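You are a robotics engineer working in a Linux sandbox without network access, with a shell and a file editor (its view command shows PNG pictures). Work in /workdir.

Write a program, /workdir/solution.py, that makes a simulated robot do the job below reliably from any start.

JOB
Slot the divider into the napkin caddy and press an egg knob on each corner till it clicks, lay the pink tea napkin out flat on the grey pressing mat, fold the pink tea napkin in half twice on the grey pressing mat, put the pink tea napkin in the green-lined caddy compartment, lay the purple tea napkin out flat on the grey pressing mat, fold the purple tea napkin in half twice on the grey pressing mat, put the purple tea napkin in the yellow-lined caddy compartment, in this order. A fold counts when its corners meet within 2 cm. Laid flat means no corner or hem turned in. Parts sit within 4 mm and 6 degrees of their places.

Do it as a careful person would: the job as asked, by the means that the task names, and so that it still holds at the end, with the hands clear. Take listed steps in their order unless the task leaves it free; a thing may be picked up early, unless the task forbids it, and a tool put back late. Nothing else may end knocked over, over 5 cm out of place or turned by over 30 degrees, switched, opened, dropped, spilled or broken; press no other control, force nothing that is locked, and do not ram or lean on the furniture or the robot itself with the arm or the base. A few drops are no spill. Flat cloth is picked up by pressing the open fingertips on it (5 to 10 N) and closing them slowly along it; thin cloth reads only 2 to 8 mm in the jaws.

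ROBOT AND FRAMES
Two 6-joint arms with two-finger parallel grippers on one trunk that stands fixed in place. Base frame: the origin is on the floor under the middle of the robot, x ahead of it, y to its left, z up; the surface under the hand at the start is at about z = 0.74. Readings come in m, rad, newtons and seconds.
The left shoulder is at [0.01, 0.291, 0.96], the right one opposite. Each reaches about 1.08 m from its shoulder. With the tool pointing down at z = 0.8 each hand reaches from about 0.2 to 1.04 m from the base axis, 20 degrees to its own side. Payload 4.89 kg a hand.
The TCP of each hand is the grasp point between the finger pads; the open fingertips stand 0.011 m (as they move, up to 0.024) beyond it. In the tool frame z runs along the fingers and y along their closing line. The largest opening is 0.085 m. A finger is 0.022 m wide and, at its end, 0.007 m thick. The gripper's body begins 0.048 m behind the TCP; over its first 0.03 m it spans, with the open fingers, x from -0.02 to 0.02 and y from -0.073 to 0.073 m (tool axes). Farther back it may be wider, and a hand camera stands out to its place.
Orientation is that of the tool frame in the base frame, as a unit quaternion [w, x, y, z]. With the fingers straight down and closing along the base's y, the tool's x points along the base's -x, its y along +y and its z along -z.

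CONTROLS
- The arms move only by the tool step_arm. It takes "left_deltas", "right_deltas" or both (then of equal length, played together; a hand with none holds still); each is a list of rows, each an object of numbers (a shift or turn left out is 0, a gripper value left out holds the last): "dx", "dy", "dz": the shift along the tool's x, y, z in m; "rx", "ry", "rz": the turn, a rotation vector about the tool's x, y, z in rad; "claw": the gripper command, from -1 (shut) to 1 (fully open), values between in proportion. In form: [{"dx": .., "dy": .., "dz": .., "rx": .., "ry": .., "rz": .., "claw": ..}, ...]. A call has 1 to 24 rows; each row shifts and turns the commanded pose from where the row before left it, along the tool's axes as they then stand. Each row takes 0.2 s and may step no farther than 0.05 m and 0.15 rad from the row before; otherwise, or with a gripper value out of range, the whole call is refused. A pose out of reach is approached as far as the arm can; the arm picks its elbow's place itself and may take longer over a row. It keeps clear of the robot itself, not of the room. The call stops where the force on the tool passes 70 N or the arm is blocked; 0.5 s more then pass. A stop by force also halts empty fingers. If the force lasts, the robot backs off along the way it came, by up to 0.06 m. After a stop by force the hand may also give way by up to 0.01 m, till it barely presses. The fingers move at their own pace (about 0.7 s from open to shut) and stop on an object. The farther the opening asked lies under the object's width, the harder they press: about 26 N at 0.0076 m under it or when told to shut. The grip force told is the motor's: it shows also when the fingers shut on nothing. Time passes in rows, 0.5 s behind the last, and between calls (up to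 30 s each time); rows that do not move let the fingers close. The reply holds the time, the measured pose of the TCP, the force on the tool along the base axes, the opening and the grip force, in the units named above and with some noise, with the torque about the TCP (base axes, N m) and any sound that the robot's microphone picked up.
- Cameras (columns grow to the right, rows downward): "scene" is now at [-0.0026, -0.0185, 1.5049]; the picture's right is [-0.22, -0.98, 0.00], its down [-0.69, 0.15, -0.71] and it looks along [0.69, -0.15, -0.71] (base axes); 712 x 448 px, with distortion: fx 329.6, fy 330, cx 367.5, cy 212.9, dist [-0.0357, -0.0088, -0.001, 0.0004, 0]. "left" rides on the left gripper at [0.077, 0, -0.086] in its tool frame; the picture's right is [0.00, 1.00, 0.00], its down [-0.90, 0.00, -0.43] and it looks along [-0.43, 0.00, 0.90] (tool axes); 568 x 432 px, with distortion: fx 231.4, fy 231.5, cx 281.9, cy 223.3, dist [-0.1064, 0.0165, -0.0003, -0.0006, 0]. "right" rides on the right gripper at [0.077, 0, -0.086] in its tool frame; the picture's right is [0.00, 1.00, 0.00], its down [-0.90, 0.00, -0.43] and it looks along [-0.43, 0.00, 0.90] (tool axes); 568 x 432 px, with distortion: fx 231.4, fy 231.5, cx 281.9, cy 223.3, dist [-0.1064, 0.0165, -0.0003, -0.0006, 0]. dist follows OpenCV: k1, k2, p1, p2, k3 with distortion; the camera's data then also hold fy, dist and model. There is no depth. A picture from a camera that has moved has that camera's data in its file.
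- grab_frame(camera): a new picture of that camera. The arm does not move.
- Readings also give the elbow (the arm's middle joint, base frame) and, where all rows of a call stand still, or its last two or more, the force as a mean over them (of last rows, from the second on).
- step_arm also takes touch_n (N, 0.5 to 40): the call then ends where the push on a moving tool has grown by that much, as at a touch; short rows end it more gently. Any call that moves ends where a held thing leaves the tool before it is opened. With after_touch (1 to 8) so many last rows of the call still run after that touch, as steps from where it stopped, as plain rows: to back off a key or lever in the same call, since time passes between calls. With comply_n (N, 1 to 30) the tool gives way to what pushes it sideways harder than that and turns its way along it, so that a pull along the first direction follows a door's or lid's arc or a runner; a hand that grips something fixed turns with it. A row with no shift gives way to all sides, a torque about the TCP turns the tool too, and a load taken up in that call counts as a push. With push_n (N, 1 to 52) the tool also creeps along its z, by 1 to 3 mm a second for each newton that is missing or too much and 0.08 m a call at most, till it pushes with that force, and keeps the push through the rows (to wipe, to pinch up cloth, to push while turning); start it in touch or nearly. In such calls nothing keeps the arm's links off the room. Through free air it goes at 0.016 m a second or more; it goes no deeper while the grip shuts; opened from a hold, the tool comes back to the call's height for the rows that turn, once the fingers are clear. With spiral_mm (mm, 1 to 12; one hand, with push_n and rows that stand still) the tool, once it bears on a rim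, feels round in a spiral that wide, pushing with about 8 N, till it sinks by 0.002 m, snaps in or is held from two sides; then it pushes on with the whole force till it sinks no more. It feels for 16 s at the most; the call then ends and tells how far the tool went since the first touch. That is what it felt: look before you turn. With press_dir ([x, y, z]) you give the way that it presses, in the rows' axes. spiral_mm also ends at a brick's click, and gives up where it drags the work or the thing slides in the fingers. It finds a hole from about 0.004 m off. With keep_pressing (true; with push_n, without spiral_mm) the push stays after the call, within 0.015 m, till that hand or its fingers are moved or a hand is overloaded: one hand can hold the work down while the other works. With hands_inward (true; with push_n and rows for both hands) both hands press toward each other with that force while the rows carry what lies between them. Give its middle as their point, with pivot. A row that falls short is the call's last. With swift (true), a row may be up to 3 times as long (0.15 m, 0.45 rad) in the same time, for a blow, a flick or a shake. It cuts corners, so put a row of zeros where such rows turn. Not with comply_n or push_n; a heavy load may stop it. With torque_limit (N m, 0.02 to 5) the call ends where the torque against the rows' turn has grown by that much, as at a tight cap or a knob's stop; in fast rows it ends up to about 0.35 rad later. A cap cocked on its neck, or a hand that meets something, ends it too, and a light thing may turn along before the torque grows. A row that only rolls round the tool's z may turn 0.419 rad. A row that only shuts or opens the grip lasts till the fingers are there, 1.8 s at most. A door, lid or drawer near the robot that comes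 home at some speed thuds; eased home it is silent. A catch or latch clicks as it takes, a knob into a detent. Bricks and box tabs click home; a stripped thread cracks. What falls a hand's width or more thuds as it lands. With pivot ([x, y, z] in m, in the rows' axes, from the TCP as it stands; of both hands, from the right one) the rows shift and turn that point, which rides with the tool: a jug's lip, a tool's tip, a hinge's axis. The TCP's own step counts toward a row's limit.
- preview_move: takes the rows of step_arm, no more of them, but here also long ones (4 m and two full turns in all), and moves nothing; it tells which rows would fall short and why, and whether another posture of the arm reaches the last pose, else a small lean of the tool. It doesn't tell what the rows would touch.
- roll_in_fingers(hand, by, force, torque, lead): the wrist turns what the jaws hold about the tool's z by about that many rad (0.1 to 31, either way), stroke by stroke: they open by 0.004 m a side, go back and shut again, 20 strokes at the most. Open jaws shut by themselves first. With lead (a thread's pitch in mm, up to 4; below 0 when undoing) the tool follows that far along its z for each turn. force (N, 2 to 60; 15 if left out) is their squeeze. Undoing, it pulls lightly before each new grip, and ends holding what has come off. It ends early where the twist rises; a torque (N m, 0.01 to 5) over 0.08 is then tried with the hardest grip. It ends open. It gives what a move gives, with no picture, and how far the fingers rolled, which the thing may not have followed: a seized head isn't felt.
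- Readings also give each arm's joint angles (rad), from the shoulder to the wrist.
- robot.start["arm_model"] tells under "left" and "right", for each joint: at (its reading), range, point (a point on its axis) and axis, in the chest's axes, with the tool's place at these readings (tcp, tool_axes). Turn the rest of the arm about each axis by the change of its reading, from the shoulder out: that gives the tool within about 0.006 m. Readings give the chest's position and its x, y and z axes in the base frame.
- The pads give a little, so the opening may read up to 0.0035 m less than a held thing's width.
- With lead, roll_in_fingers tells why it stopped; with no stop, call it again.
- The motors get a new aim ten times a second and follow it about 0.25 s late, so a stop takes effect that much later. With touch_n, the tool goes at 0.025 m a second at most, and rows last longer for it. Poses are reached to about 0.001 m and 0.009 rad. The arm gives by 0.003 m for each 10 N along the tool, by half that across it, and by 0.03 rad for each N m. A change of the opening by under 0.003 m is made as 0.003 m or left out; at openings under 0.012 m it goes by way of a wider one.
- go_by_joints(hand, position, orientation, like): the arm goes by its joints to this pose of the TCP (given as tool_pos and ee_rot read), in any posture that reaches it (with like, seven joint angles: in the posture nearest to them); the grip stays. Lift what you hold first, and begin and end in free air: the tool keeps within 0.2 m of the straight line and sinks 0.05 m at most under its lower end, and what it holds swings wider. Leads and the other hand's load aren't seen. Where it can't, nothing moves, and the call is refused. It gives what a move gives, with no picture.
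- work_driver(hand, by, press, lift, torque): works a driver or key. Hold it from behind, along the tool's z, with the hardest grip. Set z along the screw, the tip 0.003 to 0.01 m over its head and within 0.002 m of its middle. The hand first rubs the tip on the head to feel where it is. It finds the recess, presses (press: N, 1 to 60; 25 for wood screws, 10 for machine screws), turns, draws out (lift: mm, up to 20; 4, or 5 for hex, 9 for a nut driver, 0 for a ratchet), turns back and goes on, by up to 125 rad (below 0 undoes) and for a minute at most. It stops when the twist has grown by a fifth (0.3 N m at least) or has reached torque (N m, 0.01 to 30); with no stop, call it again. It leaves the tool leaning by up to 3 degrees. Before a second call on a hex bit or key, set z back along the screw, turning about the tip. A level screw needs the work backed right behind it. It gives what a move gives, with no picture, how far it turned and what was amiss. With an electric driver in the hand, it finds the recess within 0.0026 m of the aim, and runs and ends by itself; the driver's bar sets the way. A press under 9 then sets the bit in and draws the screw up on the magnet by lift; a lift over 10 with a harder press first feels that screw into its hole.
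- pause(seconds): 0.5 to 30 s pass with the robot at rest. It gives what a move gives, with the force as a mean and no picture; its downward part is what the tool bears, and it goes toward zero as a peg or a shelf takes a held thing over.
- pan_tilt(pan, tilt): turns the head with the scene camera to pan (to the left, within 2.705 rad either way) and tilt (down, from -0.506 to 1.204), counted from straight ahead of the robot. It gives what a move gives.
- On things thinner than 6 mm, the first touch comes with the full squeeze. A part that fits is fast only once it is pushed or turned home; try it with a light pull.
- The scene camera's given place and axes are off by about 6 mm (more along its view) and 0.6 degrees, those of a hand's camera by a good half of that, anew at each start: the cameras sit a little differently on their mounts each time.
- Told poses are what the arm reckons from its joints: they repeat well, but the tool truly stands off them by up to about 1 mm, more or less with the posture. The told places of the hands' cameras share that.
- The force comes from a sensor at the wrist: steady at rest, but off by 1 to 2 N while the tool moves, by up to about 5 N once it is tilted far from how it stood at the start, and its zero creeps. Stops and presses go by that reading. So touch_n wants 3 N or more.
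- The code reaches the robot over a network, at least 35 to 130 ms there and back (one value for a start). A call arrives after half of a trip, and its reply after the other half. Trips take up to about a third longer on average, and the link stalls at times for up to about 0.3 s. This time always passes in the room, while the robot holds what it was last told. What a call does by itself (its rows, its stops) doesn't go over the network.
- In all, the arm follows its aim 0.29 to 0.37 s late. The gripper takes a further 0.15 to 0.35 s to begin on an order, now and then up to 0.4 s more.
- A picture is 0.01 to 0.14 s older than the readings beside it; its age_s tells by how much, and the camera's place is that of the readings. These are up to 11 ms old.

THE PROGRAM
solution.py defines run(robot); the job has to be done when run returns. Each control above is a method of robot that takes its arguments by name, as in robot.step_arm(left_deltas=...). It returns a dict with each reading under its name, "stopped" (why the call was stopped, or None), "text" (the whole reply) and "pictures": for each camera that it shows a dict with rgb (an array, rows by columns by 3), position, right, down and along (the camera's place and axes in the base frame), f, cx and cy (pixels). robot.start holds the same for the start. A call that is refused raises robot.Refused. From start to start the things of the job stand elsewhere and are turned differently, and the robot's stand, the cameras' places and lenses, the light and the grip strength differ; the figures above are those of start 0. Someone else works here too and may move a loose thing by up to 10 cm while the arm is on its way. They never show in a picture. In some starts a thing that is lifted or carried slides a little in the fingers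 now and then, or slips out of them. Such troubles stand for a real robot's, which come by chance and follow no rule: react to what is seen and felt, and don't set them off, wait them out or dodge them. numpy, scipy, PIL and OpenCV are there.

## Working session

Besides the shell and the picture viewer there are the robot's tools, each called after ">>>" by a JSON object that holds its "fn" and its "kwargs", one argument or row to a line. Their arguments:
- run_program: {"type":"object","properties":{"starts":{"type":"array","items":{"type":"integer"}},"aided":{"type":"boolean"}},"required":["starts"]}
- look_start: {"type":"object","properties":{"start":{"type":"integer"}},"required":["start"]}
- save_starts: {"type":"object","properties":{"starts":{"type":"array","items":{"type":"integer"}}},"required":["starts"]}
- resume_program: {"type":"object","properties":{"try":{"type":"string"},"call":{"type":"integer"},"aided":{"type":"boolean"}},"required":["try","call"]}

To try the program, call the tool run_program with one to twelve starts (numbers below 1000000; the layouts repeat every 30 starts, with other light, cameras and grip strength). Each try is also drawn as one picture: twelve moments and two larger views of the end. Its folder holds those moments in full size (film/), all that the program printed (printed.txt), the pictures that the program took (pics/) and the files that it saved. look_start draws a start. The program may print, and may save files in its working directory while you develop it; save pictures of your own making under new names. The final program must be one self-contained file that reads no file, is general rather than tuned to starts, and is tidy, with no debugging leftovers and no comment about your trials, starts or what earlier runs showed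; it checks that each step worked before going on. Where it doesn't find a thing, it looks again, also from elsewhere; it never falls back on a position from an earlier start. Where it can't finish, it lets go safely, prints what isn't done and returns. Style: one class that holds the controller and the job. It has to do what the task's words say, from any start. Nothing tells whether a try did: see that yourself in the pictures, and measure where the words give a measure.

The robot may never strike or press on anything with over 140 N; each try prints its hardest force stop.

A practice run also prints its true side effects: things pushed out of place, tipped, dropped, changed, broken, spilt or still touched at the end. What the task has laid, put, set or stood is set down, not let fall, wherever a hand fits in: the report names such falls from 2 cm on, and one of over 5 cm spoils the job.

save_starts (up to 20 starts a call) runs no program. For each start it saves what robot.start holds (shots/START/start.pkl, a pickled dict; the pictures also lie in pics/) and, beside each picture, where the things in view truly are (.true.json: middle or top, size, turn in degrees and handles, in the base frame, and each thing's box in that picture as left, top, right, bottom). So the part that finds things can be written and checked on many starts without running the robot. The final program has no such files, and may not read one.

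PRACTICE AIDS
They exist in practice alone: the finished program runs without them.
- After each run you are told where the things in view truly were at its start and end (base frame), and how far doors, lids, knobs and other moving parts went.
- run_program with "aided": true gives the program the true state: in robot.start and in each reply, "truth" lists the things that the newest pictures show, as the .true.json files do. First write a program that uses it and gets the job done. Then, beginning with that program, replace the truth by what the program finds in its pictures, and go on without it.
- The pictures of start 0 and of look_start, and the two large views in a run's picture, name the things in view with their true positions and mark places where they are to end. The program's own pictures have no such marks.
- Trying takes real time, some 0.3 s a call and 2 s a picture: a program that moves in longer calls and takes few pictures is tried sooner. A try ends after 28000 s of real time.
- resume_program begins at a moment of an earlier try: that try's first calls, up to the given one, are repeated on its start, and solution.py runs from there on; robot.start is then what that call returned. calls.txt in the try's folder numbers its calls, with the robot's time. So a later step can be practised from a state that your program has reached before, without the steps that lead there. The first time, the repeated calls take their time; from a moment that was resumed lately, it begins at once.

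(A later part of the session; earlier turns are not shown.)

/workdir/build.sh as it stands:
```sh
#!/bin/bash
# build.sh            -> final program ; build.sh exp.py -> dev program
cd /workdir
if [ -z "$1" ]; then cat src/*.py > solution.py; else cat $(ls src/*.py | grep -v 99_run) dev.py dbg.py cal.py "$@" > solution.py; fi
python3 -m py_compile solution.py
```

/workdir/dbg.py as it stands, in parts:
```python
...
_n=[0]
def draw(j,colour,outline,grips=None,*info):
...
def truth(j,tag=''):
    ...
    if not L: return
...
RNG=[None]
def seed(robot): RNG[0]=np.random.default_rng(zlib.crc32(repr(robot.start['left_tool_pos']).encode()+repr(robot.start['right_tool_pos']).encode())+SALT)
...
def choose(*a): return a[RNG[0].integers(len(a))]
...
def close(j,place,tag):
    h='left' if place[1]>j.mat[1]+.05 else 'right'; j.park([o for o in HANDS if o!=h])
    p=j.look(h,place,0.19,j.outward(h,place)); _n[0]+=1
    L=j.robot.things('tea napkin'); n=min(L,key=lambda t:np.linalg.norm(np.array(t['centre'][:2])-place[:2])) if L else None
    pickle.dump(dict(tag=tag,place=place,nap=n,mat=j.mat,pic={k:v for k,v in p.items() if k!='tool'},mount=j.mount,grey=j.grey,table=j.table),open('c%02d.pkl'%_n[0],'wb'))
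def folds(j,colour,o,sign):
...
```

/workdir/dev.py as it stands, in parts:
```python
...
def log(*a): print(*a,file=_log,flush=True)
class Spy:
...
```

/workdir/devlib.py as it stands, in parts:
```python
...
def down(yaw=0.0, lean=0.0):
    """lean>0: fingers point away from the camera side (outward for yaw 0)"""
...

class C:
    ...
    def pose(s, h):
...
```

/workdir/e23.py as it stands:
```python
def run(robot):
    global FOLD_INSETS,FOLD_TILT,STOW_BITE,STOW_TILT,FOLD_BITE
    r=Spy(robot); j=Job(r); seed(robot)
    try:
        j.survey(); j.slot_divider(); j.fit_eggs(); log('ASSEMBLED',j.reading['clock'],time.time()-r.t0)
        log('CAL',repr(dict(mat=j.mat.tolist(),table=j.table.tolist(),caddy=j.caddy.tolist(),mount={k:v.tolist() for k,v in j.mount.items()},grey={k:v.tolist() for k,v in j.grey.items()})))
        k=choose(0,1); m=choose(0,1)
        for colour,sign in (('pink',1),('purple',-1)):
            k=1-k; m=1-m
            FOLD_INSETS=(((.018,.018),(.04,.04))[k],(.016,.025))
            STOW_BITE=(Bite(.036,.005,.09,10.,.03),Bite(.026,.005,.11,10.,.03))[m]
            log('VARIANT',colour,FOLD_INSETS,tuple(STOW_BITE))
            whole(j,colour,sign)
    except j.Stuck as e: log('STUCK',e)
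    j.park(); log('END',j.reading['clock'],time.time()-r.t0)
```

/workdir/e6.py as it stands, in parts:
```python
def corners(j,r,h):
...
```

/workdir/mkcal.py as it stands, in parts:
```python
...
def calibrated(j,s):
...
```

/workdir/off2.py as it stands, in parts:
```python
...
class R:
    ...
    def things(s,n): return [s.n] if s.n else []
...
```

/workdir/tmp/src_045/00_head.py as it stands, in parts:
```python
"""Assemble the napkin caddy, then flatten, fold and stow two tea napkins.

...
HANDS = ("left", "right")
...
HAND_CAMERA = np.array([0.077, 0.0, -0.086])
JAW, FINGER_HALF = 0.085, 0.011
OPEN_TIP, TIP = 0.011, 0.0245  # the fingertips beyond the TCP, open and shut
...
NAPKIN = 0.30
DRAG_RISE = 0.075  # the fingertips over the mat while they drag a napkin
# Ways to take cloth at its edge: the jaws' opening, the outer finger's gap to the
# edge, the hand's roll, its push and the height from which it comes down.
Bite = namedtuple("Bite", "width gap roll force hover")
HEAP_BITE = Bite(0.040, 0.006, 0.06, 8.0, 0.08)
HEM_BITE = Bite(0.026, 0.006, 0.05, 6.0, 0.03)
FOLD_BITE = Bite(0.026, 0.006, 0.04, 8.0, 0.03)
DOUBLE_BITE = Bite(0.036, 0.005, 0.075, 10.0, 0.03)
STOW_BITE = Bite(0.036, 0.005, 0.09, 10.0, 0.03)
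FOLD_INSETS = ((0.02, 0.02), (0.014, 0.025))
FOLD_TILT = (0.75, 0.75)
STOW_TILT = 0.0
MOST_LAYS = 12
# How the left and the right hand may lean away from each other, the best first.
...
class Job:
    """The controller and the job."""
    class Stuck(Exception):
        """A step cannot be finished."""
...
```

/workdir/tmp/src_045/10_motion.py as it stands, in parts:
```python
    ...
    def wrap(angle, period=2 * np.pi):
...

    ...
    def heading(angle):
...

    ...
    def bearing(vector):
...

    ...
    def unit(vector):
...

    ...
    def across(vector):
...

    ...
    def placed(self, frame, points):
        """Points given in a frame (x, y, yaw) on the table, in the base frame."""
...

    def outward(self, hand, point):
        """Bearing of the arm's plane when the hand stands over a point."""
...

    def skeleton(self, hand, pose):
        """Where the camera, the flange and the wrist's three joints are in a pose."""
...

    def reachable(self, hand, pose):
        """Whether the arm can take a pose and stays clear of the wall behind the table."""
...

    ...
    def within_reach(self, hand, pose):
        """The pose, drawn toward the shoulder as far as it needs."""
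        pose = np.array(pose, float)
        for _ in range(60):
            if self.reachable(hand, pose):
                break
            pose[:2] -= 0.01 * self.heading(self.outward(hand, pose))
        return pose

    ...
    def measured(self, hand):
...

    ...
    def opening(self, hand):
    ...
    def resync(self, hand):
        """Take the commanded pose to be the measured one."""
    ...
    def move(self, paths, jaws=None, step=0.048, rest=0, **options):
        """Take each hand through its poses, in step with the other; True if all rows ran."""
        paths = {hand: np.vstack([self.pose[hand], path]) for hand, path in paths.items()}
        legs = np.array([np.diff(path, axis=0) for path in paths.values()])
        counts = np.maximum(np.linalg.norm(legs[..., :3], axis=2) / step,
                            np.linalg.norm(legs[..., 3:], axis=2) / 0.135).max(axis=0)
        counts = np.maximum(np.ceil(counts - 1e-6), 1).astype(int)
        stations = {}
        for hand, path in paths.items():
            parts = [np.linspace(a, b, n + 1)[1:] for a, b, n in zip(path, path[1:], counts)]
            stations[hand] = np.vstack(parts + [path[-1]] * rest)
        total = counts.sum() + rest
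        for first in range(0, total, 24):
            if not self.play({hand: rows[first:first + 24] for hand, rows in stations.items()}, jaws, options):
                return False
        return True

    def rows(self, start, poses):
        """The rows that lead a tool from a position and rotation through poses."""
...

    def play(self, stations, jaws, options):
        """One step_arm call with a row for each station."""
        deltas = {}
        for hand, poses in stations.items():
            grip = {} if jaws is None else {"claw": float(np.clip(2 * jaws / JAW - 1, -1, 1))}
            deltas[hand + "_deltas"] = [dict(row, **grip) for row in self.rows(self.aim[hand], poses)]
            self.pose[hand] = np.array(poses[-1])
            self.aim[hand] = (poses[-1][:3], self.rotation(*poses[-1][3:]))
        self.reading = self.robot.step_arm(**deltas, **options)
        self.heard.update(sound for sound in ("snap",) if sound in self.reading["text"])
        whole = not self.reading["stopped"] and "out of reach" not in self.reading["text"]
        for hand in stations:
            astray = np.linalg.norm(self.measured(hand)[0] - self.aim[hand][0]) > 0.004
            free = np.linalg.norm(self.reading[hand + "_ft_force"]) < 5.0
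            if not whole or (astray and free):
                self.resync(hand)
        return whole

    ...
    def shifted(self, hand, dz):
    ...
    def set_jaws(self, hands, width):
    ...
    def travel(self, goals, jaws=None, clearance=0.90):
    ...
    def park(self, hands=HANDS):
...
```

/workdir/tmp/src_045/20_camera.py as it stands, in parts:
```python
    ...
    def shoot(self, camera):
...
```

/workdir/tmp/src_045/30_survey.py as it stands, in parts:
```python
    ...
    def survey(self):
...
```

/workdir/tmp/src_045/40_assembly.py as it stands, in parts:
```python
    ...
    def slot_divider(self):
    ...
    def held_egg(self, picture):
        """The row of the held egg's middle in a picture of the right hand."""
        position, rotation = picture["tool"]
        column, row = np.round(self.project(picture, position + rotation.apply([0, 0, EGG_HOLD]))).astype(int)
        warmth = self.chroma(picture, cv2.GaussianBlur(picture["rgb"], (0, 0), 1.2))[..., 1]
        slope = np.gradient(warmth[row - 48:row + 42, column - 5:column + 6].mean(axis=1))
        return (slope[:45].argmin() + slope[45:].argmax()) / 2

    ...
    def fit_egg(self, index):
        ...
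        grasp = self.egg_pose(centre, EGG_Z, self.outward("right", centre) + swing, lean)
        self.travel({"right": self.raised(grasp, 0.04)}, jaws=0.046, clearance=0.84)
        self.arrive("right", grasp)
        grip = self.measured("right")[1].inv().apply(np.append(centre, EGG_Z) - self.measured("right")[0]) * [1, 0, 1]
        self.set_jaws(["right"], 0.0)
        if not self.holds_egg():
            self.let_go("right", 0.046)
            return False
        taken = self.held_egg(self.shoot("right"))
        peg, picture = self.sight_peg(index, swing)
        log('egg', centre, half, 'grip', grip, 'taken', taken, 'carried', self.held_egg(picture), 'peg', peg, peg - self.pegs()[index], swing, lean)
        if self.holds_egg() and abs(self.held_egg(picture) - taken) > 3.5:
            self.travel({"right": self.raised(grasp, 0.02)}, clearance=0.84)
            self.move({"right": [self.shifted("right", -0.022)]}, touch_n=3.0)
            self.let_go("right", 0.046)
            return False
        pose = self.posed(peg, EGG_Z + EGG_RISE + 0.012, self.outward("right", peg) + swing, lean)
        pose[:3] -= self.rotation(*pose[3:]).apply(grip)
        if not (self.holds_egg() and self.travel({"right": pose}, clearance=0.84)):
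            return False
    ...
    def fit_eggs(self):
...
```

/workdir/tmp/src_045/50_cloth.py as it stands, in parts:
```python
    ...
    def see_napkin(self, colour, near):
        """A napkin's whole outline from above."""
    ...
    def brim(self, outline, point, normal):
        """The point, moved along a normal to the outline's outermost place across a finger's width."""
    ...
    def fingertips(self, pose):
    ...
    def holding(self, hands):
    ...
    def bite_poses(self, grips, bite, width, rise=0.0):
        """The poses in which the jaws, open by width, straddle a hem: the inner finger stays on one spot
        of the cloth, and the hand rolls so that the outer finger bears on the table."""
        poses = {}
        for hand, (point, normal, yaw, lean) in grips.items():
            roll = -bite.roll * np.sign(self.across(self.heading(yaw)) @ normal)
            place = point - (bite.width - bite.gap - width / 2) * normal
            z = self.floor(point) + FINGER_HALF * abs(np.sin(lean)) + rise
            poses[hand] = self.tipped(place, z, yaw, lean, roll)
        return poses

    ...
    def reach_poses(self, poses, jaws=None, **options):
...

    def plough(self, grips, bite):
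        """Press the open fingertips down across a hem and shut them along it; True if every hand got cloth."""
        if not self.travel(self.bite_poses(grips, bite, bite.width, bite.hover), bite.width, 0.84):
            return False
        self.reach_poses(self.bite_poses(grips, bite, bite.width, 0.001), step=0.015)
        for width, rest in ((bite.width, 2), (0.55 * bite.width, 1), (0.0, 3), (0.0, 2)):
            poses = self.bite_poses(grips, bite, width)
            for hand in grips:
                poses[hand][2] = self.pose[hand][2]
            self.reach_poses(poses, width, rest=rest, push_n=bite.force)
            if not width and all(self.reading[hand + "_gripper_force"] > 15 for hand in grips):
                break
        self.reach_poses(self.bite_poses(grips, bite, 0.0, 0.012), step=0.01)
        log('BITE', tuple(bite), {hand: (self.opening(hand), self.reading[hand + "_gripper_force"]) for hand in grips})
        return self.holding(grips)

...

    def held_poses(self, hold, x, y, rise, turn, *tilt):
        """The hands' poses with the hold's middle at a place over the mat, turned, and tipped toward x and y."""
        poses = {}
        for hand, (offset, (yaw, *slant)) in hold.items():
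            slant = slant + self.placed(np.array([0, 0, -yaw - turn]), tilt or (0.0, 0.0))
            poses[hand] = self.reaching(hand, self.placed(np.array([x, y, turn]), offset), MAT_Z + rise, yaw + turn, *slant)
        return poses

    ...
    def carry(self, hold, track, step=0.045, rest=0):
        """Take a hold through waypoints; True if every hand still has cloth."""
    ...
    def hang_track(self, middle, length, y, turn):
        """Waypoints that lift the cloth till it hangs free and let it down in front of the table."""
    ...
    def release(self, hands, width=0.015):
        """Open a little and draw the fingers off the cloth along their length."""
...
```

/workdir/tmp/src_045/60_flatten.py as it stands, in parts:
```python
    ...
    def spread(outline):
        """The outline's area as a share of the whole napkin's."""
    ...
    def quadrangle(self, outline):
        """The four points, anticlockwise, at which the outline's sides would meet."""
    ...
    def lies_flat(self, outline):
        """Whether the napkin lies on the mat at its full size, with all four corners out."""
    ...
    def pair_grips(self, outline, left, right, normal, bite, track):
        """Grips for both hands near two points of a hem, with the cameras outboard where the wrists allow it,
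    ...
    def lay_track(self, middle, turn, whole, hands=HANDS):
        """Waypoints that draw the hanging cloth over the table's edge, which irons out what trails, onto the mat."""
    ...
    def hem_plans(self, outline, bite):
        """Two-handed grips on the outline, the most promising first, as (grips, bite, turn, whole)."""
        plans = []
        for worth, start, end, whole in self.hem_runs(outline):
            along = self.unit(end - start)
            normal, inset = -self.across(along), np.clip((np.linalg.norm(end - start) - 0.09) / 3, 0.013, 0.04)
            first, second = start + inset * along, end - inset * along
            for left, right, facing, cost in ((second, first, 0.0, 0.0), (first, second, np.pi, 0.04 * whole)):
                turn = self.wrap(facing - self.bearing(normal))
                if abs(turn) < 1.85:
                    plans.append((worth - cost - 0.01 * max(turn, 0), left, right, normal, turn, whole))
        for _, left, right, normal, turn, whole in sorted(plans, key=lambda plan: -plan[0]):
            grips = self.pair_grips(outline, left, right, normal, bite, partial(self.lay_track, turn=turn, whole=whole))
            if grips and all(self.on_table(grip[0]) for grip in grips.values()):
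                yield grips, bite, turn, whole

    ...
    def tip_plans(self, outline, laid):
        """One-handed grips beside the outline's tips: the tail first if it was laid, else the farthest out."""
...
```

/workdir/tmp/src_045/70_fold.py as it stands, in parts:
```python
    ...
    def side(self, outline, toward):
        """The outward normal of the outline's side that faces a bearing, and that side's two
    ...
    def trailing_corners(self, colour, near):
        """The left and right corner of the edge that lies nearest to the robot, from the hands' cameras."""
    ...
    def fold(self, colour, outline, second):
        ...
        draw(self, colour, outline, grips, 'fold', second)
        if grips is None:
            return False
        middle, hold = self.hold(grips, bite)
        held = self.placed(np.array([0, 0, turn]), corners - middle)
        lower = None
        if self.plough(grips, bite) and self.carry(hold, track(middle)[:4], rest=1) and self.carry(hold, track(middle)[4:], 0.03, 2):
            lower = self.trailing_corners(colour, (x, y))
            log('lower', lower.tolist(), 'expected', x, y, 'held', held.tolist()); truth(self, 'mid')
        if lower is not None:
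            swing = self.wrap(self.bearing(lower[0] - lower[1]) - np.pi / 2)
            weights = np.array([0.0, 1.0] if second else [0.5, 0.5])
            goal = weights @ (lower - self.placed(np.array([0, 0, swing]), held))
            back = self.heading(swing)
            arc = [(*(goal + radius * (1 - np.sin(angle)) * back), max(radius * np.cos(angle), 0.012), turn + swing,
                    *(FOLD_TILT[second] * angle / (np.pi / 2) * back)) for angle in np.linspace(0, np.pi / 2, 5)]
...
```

View /workdir/tmp/m.png

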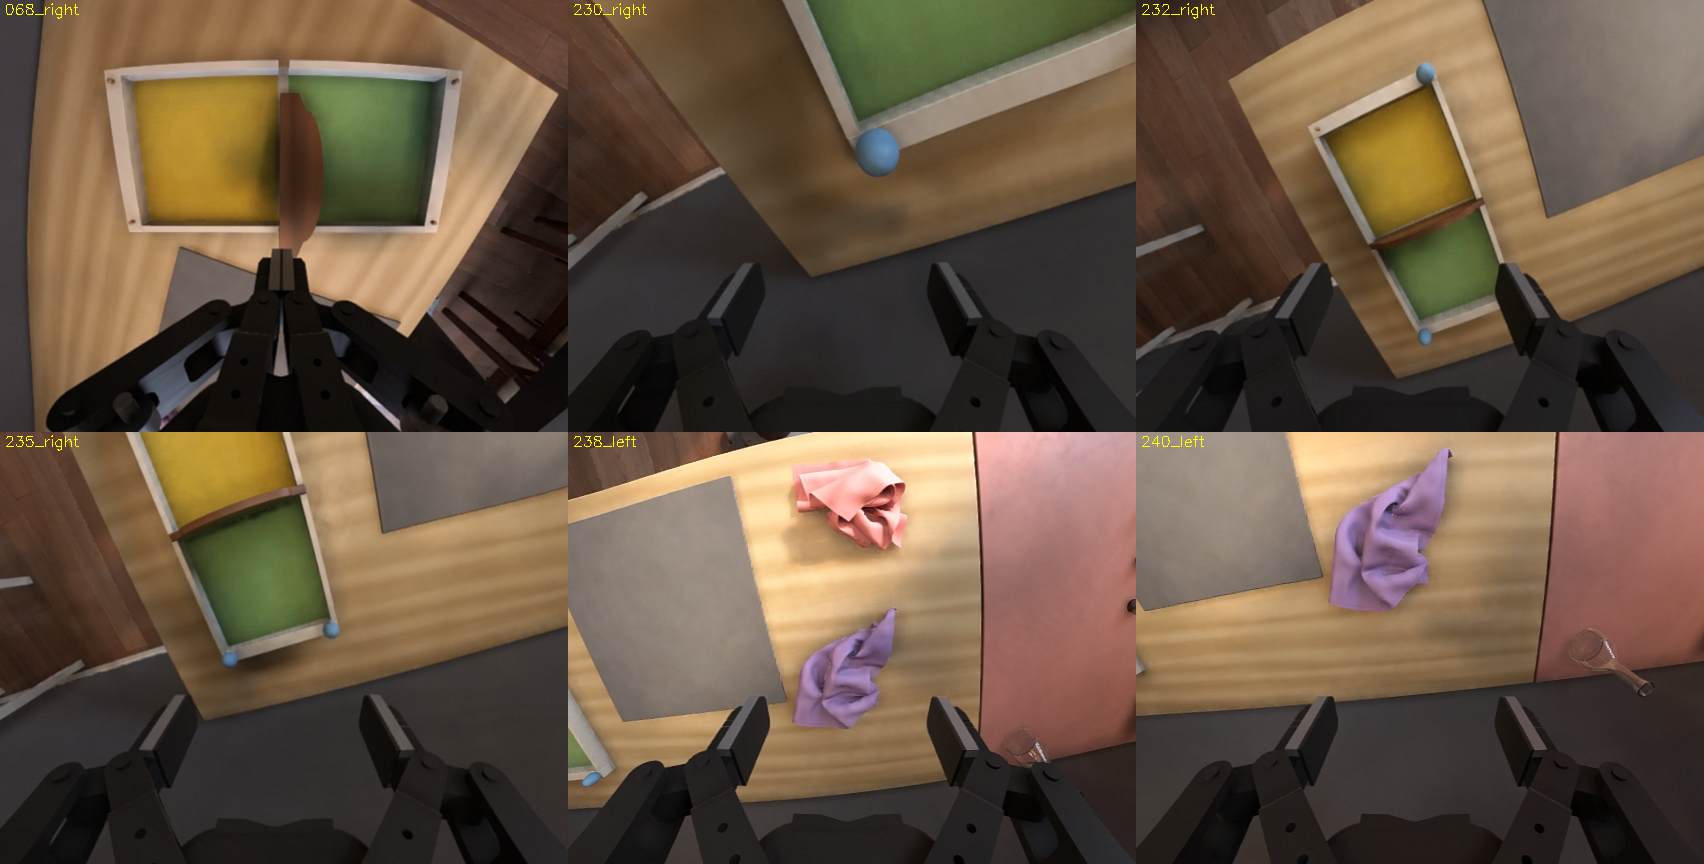

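```bash
cd /workdir; python3 - <<'E'
import re
def sub(f,a,b):
    s=open(f).read(); assert s.count(a)==1,(f,a,s.count(a)); open(f,'w').write(s.replace(a,b))
# head
sub('src/00_head.py','''# edge, the hand's roll, its push and the height from which it comes down.
Bite = namedtuple("Bite", "width gap roll force hover")
HEAP_BITE = Bite(0.040, 0.006, 0.06, 8.0, 0.08)
HEM_BITE = Bite(0.026, 0.006, 0.05, 6.0, 0.03)
FOLD_BITE = Bite(0.026, 0.006, 0.04, 8.0, 0.03)
DOUBLE_BITE = Bite(0.036, 0.005, 0.075, 10.0, 0.03)
STOW_BITE = Bite(0.036, 0.005, 0.09, 10.0, 0.03)
''','''# edge, how much lower it stands than the inner one, the push and the height to come from.
Bite = namedtuple("Bite", "width gap step force hover")
HEAP_BITE = Bite(0.040, 0.006, 0.0022, 10.0, 0.08)
RUN_BITE = Bite(0.036, 0.006, 0.0014, 12.0, 0.04)
HEM_BITE = Bite(0.026, 0.006, 0.0008, 14.0, 0.03)
FOLD_BITE = Bite(0.026, 0.006, 0.0008, 14.0, 0.03)
DOUBLE_BITE = Bite(0.036, 0.005, 0.0018, 20.0, 0.03)
STOW_BITE = Bite(0.036, 0.005, 0.0036, 14.0, 0.03)
''')
sub('src/00_head.py','JAW, FINGER_HALF = 0.085, 0.011','JAW, FINGER_HALF, FINGER_THICK = 0.085, 0.011, 0.007')
# motion: jaws per waypoint
sub('src/10_motion.py','''        """Take each hand through its poses, in step with the other; True if all rows ran."""''','''        """Take each hand through its poses, in step with the other, with one opening of the jaws
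        for all of them or one for each; True if all rows ran."""''')
sub('src/10_motion.py','''        total = counts.sum() + rest
        for first in range(0, total, 24):
            if not self.play({hand: rows[first:first + 24] for hand, rows in stations.items()}, jaws, options):
                return False''','''        counts[-1] += rest
        widths = np.repeat(np.broadcast_to(jaws, len(counts)), counts)
        for part in (slice(first, first + 24) for first in range(0, counts.sum(), 24)):
            if not self.play({hand: rows[part] for hand, rows in stations.items()}, widths[part], options):
                return False''')
sub('src/10_motion.py','def play(self, stations, jaws, options):','def play(self, stations, widths, options):')
sub('src/10_motion.py','''        for hand, poses in stations.items():
            grip = {} if jaws is None else {"claw": float(np.clip(2 * jaws / JAW - 1, -1, 1))}
            deltas[hand + "_deltas"] = [dict(row, **grip) for row in self.rows(self.aim[hand], poses)]''','''        grips = [{} if width is None else {"claw": float(np.clip(2 * width / JAW - 1, -1, 1))} for width in widths]
        for hand, poses in stations.items():
            deltas[hand + "_deltas"] = [dict(row, **grip) for row, grip in zip(self.rows(self.aim[hand], poses), grips)]''')
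sub('src/10_motion.py','''        pose = np.array(pose, float)
        for _ in range(60):
            if self.reachable(hand, pose):
                break
''','''        pose = np.array(pose, float)
        for _ in range(25):
            pose[3] = np.clip(pose[3], *(self.outward(hand, self.skeleton(hand, pose)[2]) + [-2.88, 2.88]))
            if self.reachable(hand, pose):
                break
''')
# cloth
sub('src/50_cloth.py','''            roll = -bite.roll * np.sign(self.across(self.heading(yaw)) @ normal)''','''            roll = -bite.step / (max(width, 0.009) + FINGER_THICK) * np.sign(self.across(self.heading(yaw)) @ normal)''')
s=open('src/50_cloth.py').read()
a=s.index('    def plough('); b=s.index('    def held_poses(')
s=s[:a]+'''    def slide_jaws(self, grips, bite, widths, force, rest):
        """Work the jaws through openings with the inner finger still and both fingertips pressing."""
        stages = [self.bite_poses(grips, bite, width) for width in widths]
        paths = {}
        for hand in grips:
            path = np.array([self.pose[hand]] + [poses[hand] for poses in stages])
            path[:, 2] = self.pose[hand][2]
            paths[hand] = np.stack([(path[:-1] + path[1:]) / 2, path[1:]], axis=1).reshape(-1, 6)
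        self.move(paths, np.repeat(widths, 2), rest=rest, push_n=force)

    def plough(self, grips, bite):
        """Press the open fingertips down across a hem and shut them along it; True if every hand got cloth."""
        if not self.travel(self.bite_poses(grips, bite, bite.width, bite.hover), bite.width, 0.84):
            return False
        self.reach_poses(self.bite_poses(grips, bite, bite.width, 0.001), step=0.015)
        self.slide_jaws(grips, bite, [bite.width], bite.force, 1)
        log('PRESS', {hand: (self.reading[hand + "_moment"], self.reading[hand + "_ft_force"], (self.measured(hand)[1].inv() * self.aim[hand][1]).as_rotvec()) for hand in grips})
        widths = np.linspace(bite.width, 0.0125, int((bite.width - 0.0125) / 0.004) + 1)[1:]
        self.slide_jaws(grips, bite, [*widths, 0.0], bite.force, 4)
        if any(self.reading[hand + "_gripper_force"] < 2 or self.opening(hand) > 0.005 for hand in grips):
            self.slide_jaws(grips, bite, [0.0], bite.force, 1)
        for _ in range(2):
            if self.reach_poses(self.bite_poses(grips, bite, 0.0, 0.012), step=0.01):
                break
        log('BITE', tuple(bite), {hand: (self.opening(hand), self.reading[hand + "_gripper_force"]) for hand in grips})
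        return self.holding(grips)

    def hold(self, grips, bite):
        """The middle between the shut fingertips, and each hand's offset from it and attitude."""
        poses = self.bite_poses(grips, bite._replace(step=0.0), 0.0)
        middle = np.mean([self.fingertips(pose)[:2] for pose in poses.values()], axis=0)
        return middle, {hand: (self.fingertips(pose)[:2] - middle, pose[3:]) for hand, pose in poses.items()}

'''+s[b:]
open('src/50_cloth.py','w').write(s)
# egg slip check
sub('src/40_assembly.py','''        taken = self.held_egg(self.shoot("right"))
''','')
sub('src/40_assembly.py',"'taken', taken, ","")
sub('src/40_assembly.py','abs(self.held_egg(picture) - taken) > 3.5','abs(self.held_egg(picture)) > 5.0')
sub('src/40_assembly.py','''"""The row of the held egg's middle in a picture of the right hand."""''','''"""How many rows the held egg's middle is off its place in a picture of the right hand."""''')
sub('src/40_assembly.py','return (slope[:45].argmin() + slope[45:].argmax()) / 2','return (slope[:45].argmin() + 45 + slope[45:].argmax()) / 2 - 49')
E
grep -h "^egg" runs/045_*/log.txt | sed -E 's/.*carried ([0-9.]+).*/\1/' | sort -n | uniq -c | tr '\n' ';'; cat fake.py; cat e21.py
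```

```text
      1 16.5;      1 23.0;      2 23.5;      2 24.0;      9 24.5;      5 25.0;      3 25.5;      4 26.0;     10 26.5;      3 27.0;      3 27.5;      2 28.5;      1 30.0;# dry run of solution.py against an ideal arm that always returns the start pictures (catches typos)
import sys, pickle, runpy, numpy as np, os
from scipy.spatial.transform import Rotation
class Fake:
    class Refused(Exception): pass
    def __init__(s,n):
        s.start=pickle.load(open(f'/workdir/shots/{n}/start.pkl','rb')); s.L=dict(s.start); s.L['stopped']=None; s.L['text']=''
    def step_arm(s,**k):
        for h in ('left','right'):
            for row in k.get(h+'_deltas',[]):
                w,x,y,z=s.L[h+'_ee_rot']; R=Rotation.from_quat([x,y,z,w]); d=[row[a] for a in ('dx','dy','dz')]; t=[row[a] for a in ('rx','ry','rz')]
                assert np.linalg.norm(d)<=0.05 and np.linalg.norm(t)<=0.15,(d,t)
                s.L[h+'_tool_pos']=(s.L[h+'_tool_pos']+R.apply(d)).tolist(); q=(R*Rotation.from_rotvec(t)).as_quat(); s.L[h+'_ee_rot']=[q[3],*q[:3]]
                if 'claw' in row: s.L[h+'_opening']=max((row['claw']+1)/2*.085,0.002)
        return dict(s.L)
    def pause(s,**k): return dict(s.L)
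    pan_tilt=pause
    def preview_move(s,**k): return dict(text="every row is in reach")
    def grab_frame(s,camera): return dict(pictures={camera:s.start['pictures']['scene']})
os.chdir('/tmp'); runpy.run_path('/workdir/solution.py')['run'](Fake(int(sys.argv[1])))
def run(robot):
    r=Spy(robot); j=calibrated(Job(r),7); j.shoot('scene'); seed(robot)
    sq=np.vstack([np.linspace(a,b,300) for a,b in zip([[.5,-.2],[.8,-.2],[.8,.1],[.5,.1]],[[.8,-.2],[.8,.1],[.5,.1],[.5,-.2]])])
    t=time.time(); p=next(j.hem_plans(sq,pick_bite(j,sq,[]))); print(j.lies_flat(sq),p,time.time()-t); print(j.lay(*p)); print(j.lay(*next(j.tip_plans(sq,True))))
    j.trailing_corners=lambda c,n: np.array([[.5,.1],[.5,-.2]]); j.locate_caddy=lambda:0
    os=iter([sq*[.5,1]+[.25,0],sq*.5+[.3,0],sq*.5]); j.see_napkin=lambda c,n: next(os)
    folds(j,'pink',sq,1)
```

```bash
cd /workdir; sed -i 's/np.clip((np.linalg.norm(end - start) - 0.09) \/ 3, 0.013, 0.04)/np.clip((np.linalg.norm(end - start) - 0.09) \/ 3, 0.013, LAY_INSET)/' src/60_flatten.py; sed -i 's/^MOST_LAYS = 12/MOST_LAYS = 12\nLAY_INSET = 0.04/' src/00_head.py
cat > lib10.py <<'E'
PL=Bite(.026,.006,.0008,14.,.03)
VAR=[dict(bite=PL,tilt=.5,rise=.012),dict(bite=PL,tilt=0,rise=.012),dict(bite=PL,tilt=-.4,rise=.010),dict(bite=PL,tilt=0,rise=.004,slip=1),
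     dict(bite=Bite(.022,-.005,0.,14.,.03),tilt=0,rise=.014,un=1),dict(bite=Bite(.022,-.010,0.,14.,.03),tilt=0,rise=.014,un=1)]
def let_down(j,hold,bite,place,turn,way,V):
    if V.get('un'):
        j.carry(hold,[(*(place-.007*way),.0025,turn)],.006,0)
        def grips(p): return {h:(j.placed(np.array([*p,turn]),o)+(bite.width-bite.gap)*way,way,a[0]+turn,j.pose[h][4]) for h,(o,a) in hold.items()}
        j.slide_jaws(grips(place-.007*way),bite,[0.],8.,1)
        j.slide_jaws(grips(place),bite,[0.,.0125,.017,.0215,bite.width+.004],8.,3)
        j.reach_poses({h:j.shifted(h,.04) for h in hold},step=.02)
    elif V.get('slip'):
        j.set_jaws(hold,.007)
        j.reach_poses({h:j.pose[h]+[*(.025*way),0,0,0,0] for h in hold},step=.006)
        j.reach_poses({h:j.shifted(h,.04) for h in hold},step=.02)
    elif V['tilt']>0: j.release(list(hold))
    else:
        j.reach_poses({h:j.pose[h]+[*(.01*way),0,0,0,0] for h in hold},.02,rest=3)
        j.reach_poses({h:j.shifted(h,.04) for h in hold},step=.02)
def lay(j,grips,bite,turn,whole,V):
    way=j.placed(np.array([0,0,turn]),next(iter(grips.values()))[1])
    if V is None or not whole or way[0]<.9: return j.lay(grips,bite,turn,whole),False
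    if not j.plough(grips,bite): j.release(list(grips)); return False,False
    middle,hold=j.hold(grips,bite); track=j.lay_track(middle,turn,whole); x,y=track[-1][:2]; x+=.02-(bite.width-bite.gap)
    j.carry(hold,track[:4],rest=1)
    ok=j.carry(hold,[track[4],(x-.02,y,.03,turn,-V['tilt'],0),(x,y,V['rise'],turn,-V['tilt'],0)],.04,1)
    let_down(j,hold,bite,np.array([x,y]),turn,way,V); log('LAID',x+bite.width-bite.gap,y); return True,ok
def flat(j,colour,near=None,laid=False):
    global LAY_INSET
    missed,spreads,clean=[],[],False
    for _ in range(14):
        o=j.see_napkin(colour,near); near=o.mean(axis=0); j.lies_flat(o)
        if clean:
            truth(j,'lay v%d i%.3f'%(k,LAY_INSET)); c=j.quadrangle(o)
            if j.spread(o)>.93 and np.linalg.norm(o[:,None]-c,axis=2).min(axis=0).max()<.014: return o
        j.park(); stalled=len(spreads)>2 and max(*spreads[-2:],j.spread(o))<min(spreads[-3]+.05,.8)
        k=int(RNG[0].integers(len(VAR))); V=VAR[k] if j.spread(o)>.78 and len(missed)<2 else None; LAY_INSET=choose(.02,.04) if V else .04
        for plan in chain(j.hem_plans(o,V['bite'] if V else RUN_BITE) if laid and not stalled else (),j.tip_plans(o,laid)):
            place=np.mean([g[0] for g in plan[0].values()],axis=0)
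            if sum(np.linalg.norm(place-other)<.025 for other in missed)<2+(j.spread(o)>.78): break
        else: break
        draw(j,colour,o,plan[0],*plan[2:])
        ok,clean=lay(j,*plan,V)
        if ok: near,laid,missed=j.mat[:2],True,[]; spreads=[] if stalled else spreads+[j.spread(o)]
        else: missed.append(place)
    raise j.Stuck('not flat')
def fold1(j,colour,outline,k,side=.018):
    V=VAR[k]; bite=V['bite']; normal,corners=j.side(outline,np.pi); along=j.unit(corners[1]-corners[0]); turn=j.wrap(np.pi/2-j.bearing(-along))
    inset=bite.width-bite.gap; length=NAPKIN-inset; radius=NAPKIN/2-inset-.003; x,y=j.mat[:2]+[-.125,0]
    track=lambda m:j.hang_track(m,length,y,turn)+[(x+length-.035,y,DRAG_RISE,turn),(x+NAPKIN/2+.005,y,radius,turn)]
    j.park(); grips=j.pair_grips(outline,corners[0]+side*along,corners[1]-side*along,normal,bite,track); draw(j,colour,outline,grips,'fold',k)
    if grips is None: return False
    middle,hold=j.hold(grips,bite); held=j.placed(np.array([0,0,turn]),corners-middle); lower=None
    if j.plough(grips,bite) and j.carry(hold,track(middle)[:4],rest=1) and j.carry(hold,track(middle)[4:],.03,2):
        lower=j.trailing_corners(colour,(x,y)); log('lower',lower.tolist(),'expected',x,y,'held',held.tolist()); truth(j,'mid v%d'%k)
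    if lower is None: j.release(HANDS); return False
    swing=j.wrap(j.bearing(lower[0]-lower[1])-np.pi/2); goal=(lower-j.placed(np.array([0,0,swing]),held)).mean(axis=0); back=j.heading(swing)
    arc=[(*(goal+radius*(1-np.sin(a))*back),max(radius*np.cos(a),V['rise']),turn+swing,*(V['tilt']*a/(np.pi/2)*back)) for a in np.linspace(0,np.pi/2,5)]
    j.carry(hold,arc,.025,2); j.shoot('right'); truth(j,'down')
    let_down(j,hold,bite,goal,turn+swing,-back,V); return True
TWO=[Bite(.036,.005,.0022,10.,.03),Bite(.036,.005,.0018,20.,.03),Bite(.036,.005,.0012,32.,.03),Bite(.046,.005,.0018,20.,.03),Bite(.028,.004,.0018,20.,.03)]
def two(j,colour,o,end):
    k=int(RNG[0].integers(len(TWO))); bite=TWO[k]; normal,c=j.side(o,end*np.pi/2); c=c[np.argsort(c[:,0])]; along=j.unit(c[1]-c[0])
    p=j.brim(o,c[0]+.02*along,normal); lean=choose(0.,.2); g={'right':(p,normal,j.bearing(along),lean)}; j.park(['left'])
    j.plough(g,bite); j.reach_poses({'right':j.pose['right']+[*(-.02*normal),.06,0,0,0]},step=.02,rest=1); j.shoot('right')
    log('TWO',k,end,lean,p.tolist(),normal.tolist(),j.opening('right'),j.reading['right_gripper_force']); truth(j,'two'); snap(j,'two',p)
    j.reach_poses({'right':j.pose['right']+[*(.02*normal),-.06,0,0,0]},step=.02); j.release(['right'],.02)
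def snap(j,tag,place):
    _n[0]+=1; L=j.robot.things('tea napkin'); n=min(L,key=lambda t:np.linalg.norm(np.array(t['centre'][:2])-place[:2])) if L else None
    pickle.dump(dict(tag=tag,place=place,nap=n,mat=j.mat,pic={k:v for k,v in j.robot.last.items() if k!='tool'},mount=j.mount,grey=j.grey,table=j.table),open('c%02d.pkl'%_n[0],'wb'))
def unfold(j,colour,o):
    normal,c=j.side(o,np.pi); along=j.unit(c[1]-c[0]); turn=j.wrap(np.pi/2-j.bearing(-along)); bite=Bite(.026,-.022,0.,12.,.03); j.park()
    g=j.pair_grips(o,c[0]+.055*along,c[1]-.055*along,normal,bite,partial(j.lay_track,turn=turn,whole=True)); draw(j,colour,o,g,'unfold')
    if g: j.lay(g,bite,turn,True)
def assemble(j):
    j.survey(); j.slot_divider(); j.fit_eggs(); log('ASSEMBLED',j.reading['clock'],time.time()-j.robot.t0)
    log('CAL',repr(dict(mat=j.mat.tolist(),table=j.table.tolist(),caddy=j.caddy.tolist(),mount={k:v.tolist() for k,v in j.mount.items()},grey={k:v.tolist() for k,v in j.grey.items()})))
E
cat > e24.py <<'E'
def run(robot):
    r=Spy(robot); j=Job(r); seed(robot); colour='pink'
    try:
        assemble(j); o=flat(j,colour)
        while time.time()-r.t0<2400:
            k=int(RNG[0].integers(len(VAR))); ok=fold1(j,colour,o,k); o=j.see_napkin(colour,j.mat[:2])
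            if ok:
                truth(j,'fold1'); draw(j,colour,o)
                two(j,colour,o,1); two(j,colour,o,-1); o=j.see_napkin(colour,j.mat[:2]); unfold(j,colour,o)
            elif j.spread(o)>.93: log('FOLDMISS',k); continue
            o=flat(j,colour,j.mat[:2],True)
    except j.Stuck as e: log('STUCK',e)
    j.park(); log('END',j.reading['clock'],time.time()-r.t0)
E
cat > e21.py <<'E'
def run(robot):
    r=Spy(robot); j=calibrated(Job(r),7); j.shoot('scene'); seed(robot)
    sq=np.vstack([np.linspace(a,b,300) for a,b in zip([[.5,-.2],[.8,-.2],[.8,.1],[.5,.1]],[[.8,-.2],[.8,.1],[.5,.1],[.5,-.2]])])
    j.trailing_corners=lambda c,n: np.array([[.5,.1],[.5,-.2]]); j.locate_caddy=lambda:0; j.see_napkin=lambda c,n: sq
    for k,V in enumerate(VAR): print(lay(j,*next(j.hem_plans(sq,V['bite'])),V),fold1(j,'pink',sq,k))
    h=sq*[.5,1]+[.25,0]; two(j,'pink',h,1); two(j,'pink',h,-1); unfold(j,'pink',h); flat(j,'pink',None,True); print(j.lay(*next(j.tip_plans(sq,True))))
E
./build.sh lib10.py e21.py && python3 fake.py 7 && ./build.sh lib10.py e24.py; grep -A12 "^DRAW 5" /tmp/log.txt | cut -c1-150 | tail -12
```

```text
(True, True) True
(True, True) True
(True, True) True
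(True, True) True
(True, True) True
(True, True) True
True
  . t=0.0/1 n19 l 0.5160 0.0820 0.7995 f+0.0+0.0+0.0 o22.0 g0 r 0.5160 -0.1820 0.7995 f+0.0+0.0+0.0 o22.0 g0  ['']
  . t=0.0/1 n2 l 0.5160 0.0820 0.7705 f+0.0+0.0+0.0 o22.0 g0 r 0.5160 -0.1820 0.7705 f+0.0+0.0+0.0 o22.0 g0  ['']
  . t=0.0/1 n3 l 0.5160 0.0820 0.7705 f+0.0+0.0+0.0 o22.0 g0 r 0.5160 -0.1820 0.7705 f+0.0+0.0+0.0 o22.0 g0 {'push_n': 14.0} ['']
PRESS {'left': ([0.0, 0.0, 0.0], [0.0, 0.0, 0.0], array([ 0., -0., -0.])), 'right': ([0.0, 0.0, 0.0], [0.0, 0.0, 0.0], array([0., 0., 0.]))}
  . t=0.0/1 n10 l 0.5270 0.0820 0.7705 f+0.0+0.0+0.0 o2.0 g0 r 0.5270 -0.1820 0.7705 f+0.0+0.0+0.0 o2.0 g0 {'push_n': 14.0} ['']
  . t=0.0/1 n3 l 0.5270 0.0820 0.7705 f+0.0+0.0+0.0 o2.0 g0 r 0.5270 -0.1820 0.7705 f+0.0+0.0+0.0 o2.0 g0 {'push_n': 14.0} ['']
  . t=0.0/1 n2 l 0.5270 0.0820 0.7815 f+0.0+0.0+0.0 o2.0 g0 r 0.5270 -0.1820 0.7815 f+0.0+0.0+0.0 o2.0 g0  ['']
BITE (0.022, -0.005, 0.0, 14.0, 0.03) {'left': (0.002, 0.0), 'right': (0.002, 0.0)}
  . t=0.0/1 n17 l 0.3551 0.0746 0.8445 f+0.0+0.0+0.0 o2.0 g0 r 0.3551 -0.1894 0.8445 f+0.0+0.0+0.0 o2.0 g0  ['']
  . t=0.0/1 n20 l 0.6830 0.0746 0.8895 f+0.0+0.0+0.0 o2.0 g0 r 0.6830 -0.1894 0.8895 f+0.0+0.0+0.0 o2.0 g0  ['']
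lower [[0.5, 0.1], [0.5, -0.2]] expected 0.5280049715528541 -0.057406982176180066 held [[-0.02699999414364708, 0.14999997733834952], [-0.0270000072570
  . t=0.0/1 n12 l 0.5270 0.0820 0.7835 f+0.0+0.0+0.0 o2.0 g0 r 0.5270 -0.1820 0.7835 f+0.0+0.0+0.0 o2.0 g0  ['']
```

```bash
cd /workdir; python3 - <<'E'
def sub(f,a,b):
    s=open(f).read(); assert s.count(a)==1,(f,a,s.count(a)); open(f,'w').write(s.replace(a,b))
sub('src/50_cloth.py','''        for _ in range(2):
            if self.reach_poses(self.bite_poses(grips, bite, 0.0, 0.012), step=0.01):
                break
''','''        self.rise(grips, 0.012 + 0.0004 * bite.force)
''')
sub('src/50_cloth.py','''    def slide_jaws(''','''    def rise(self, hands, height):
        """Lift the hands out of a push."""
        self.reach_poses({hand: self.shifted(hand, height) for hand in hands}, step=0.012, rest=1)
        for hand in hands:
            self.resync(hand)

    def slide_jaws(''')
sub('lib10.py','''bite.width+.004],8.,3)
        j.reach_poses({h:j.shifted(h,.04) for h in hold},step=.02)''','''bite.width+.004],8.,3)
        j.rise(hold,.04)''')
E
./build.sh lib10.py e21.py && python3 fake.py 7 | tail -1 && ./build.sh lib10.py e24.py
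```

```text
True
```

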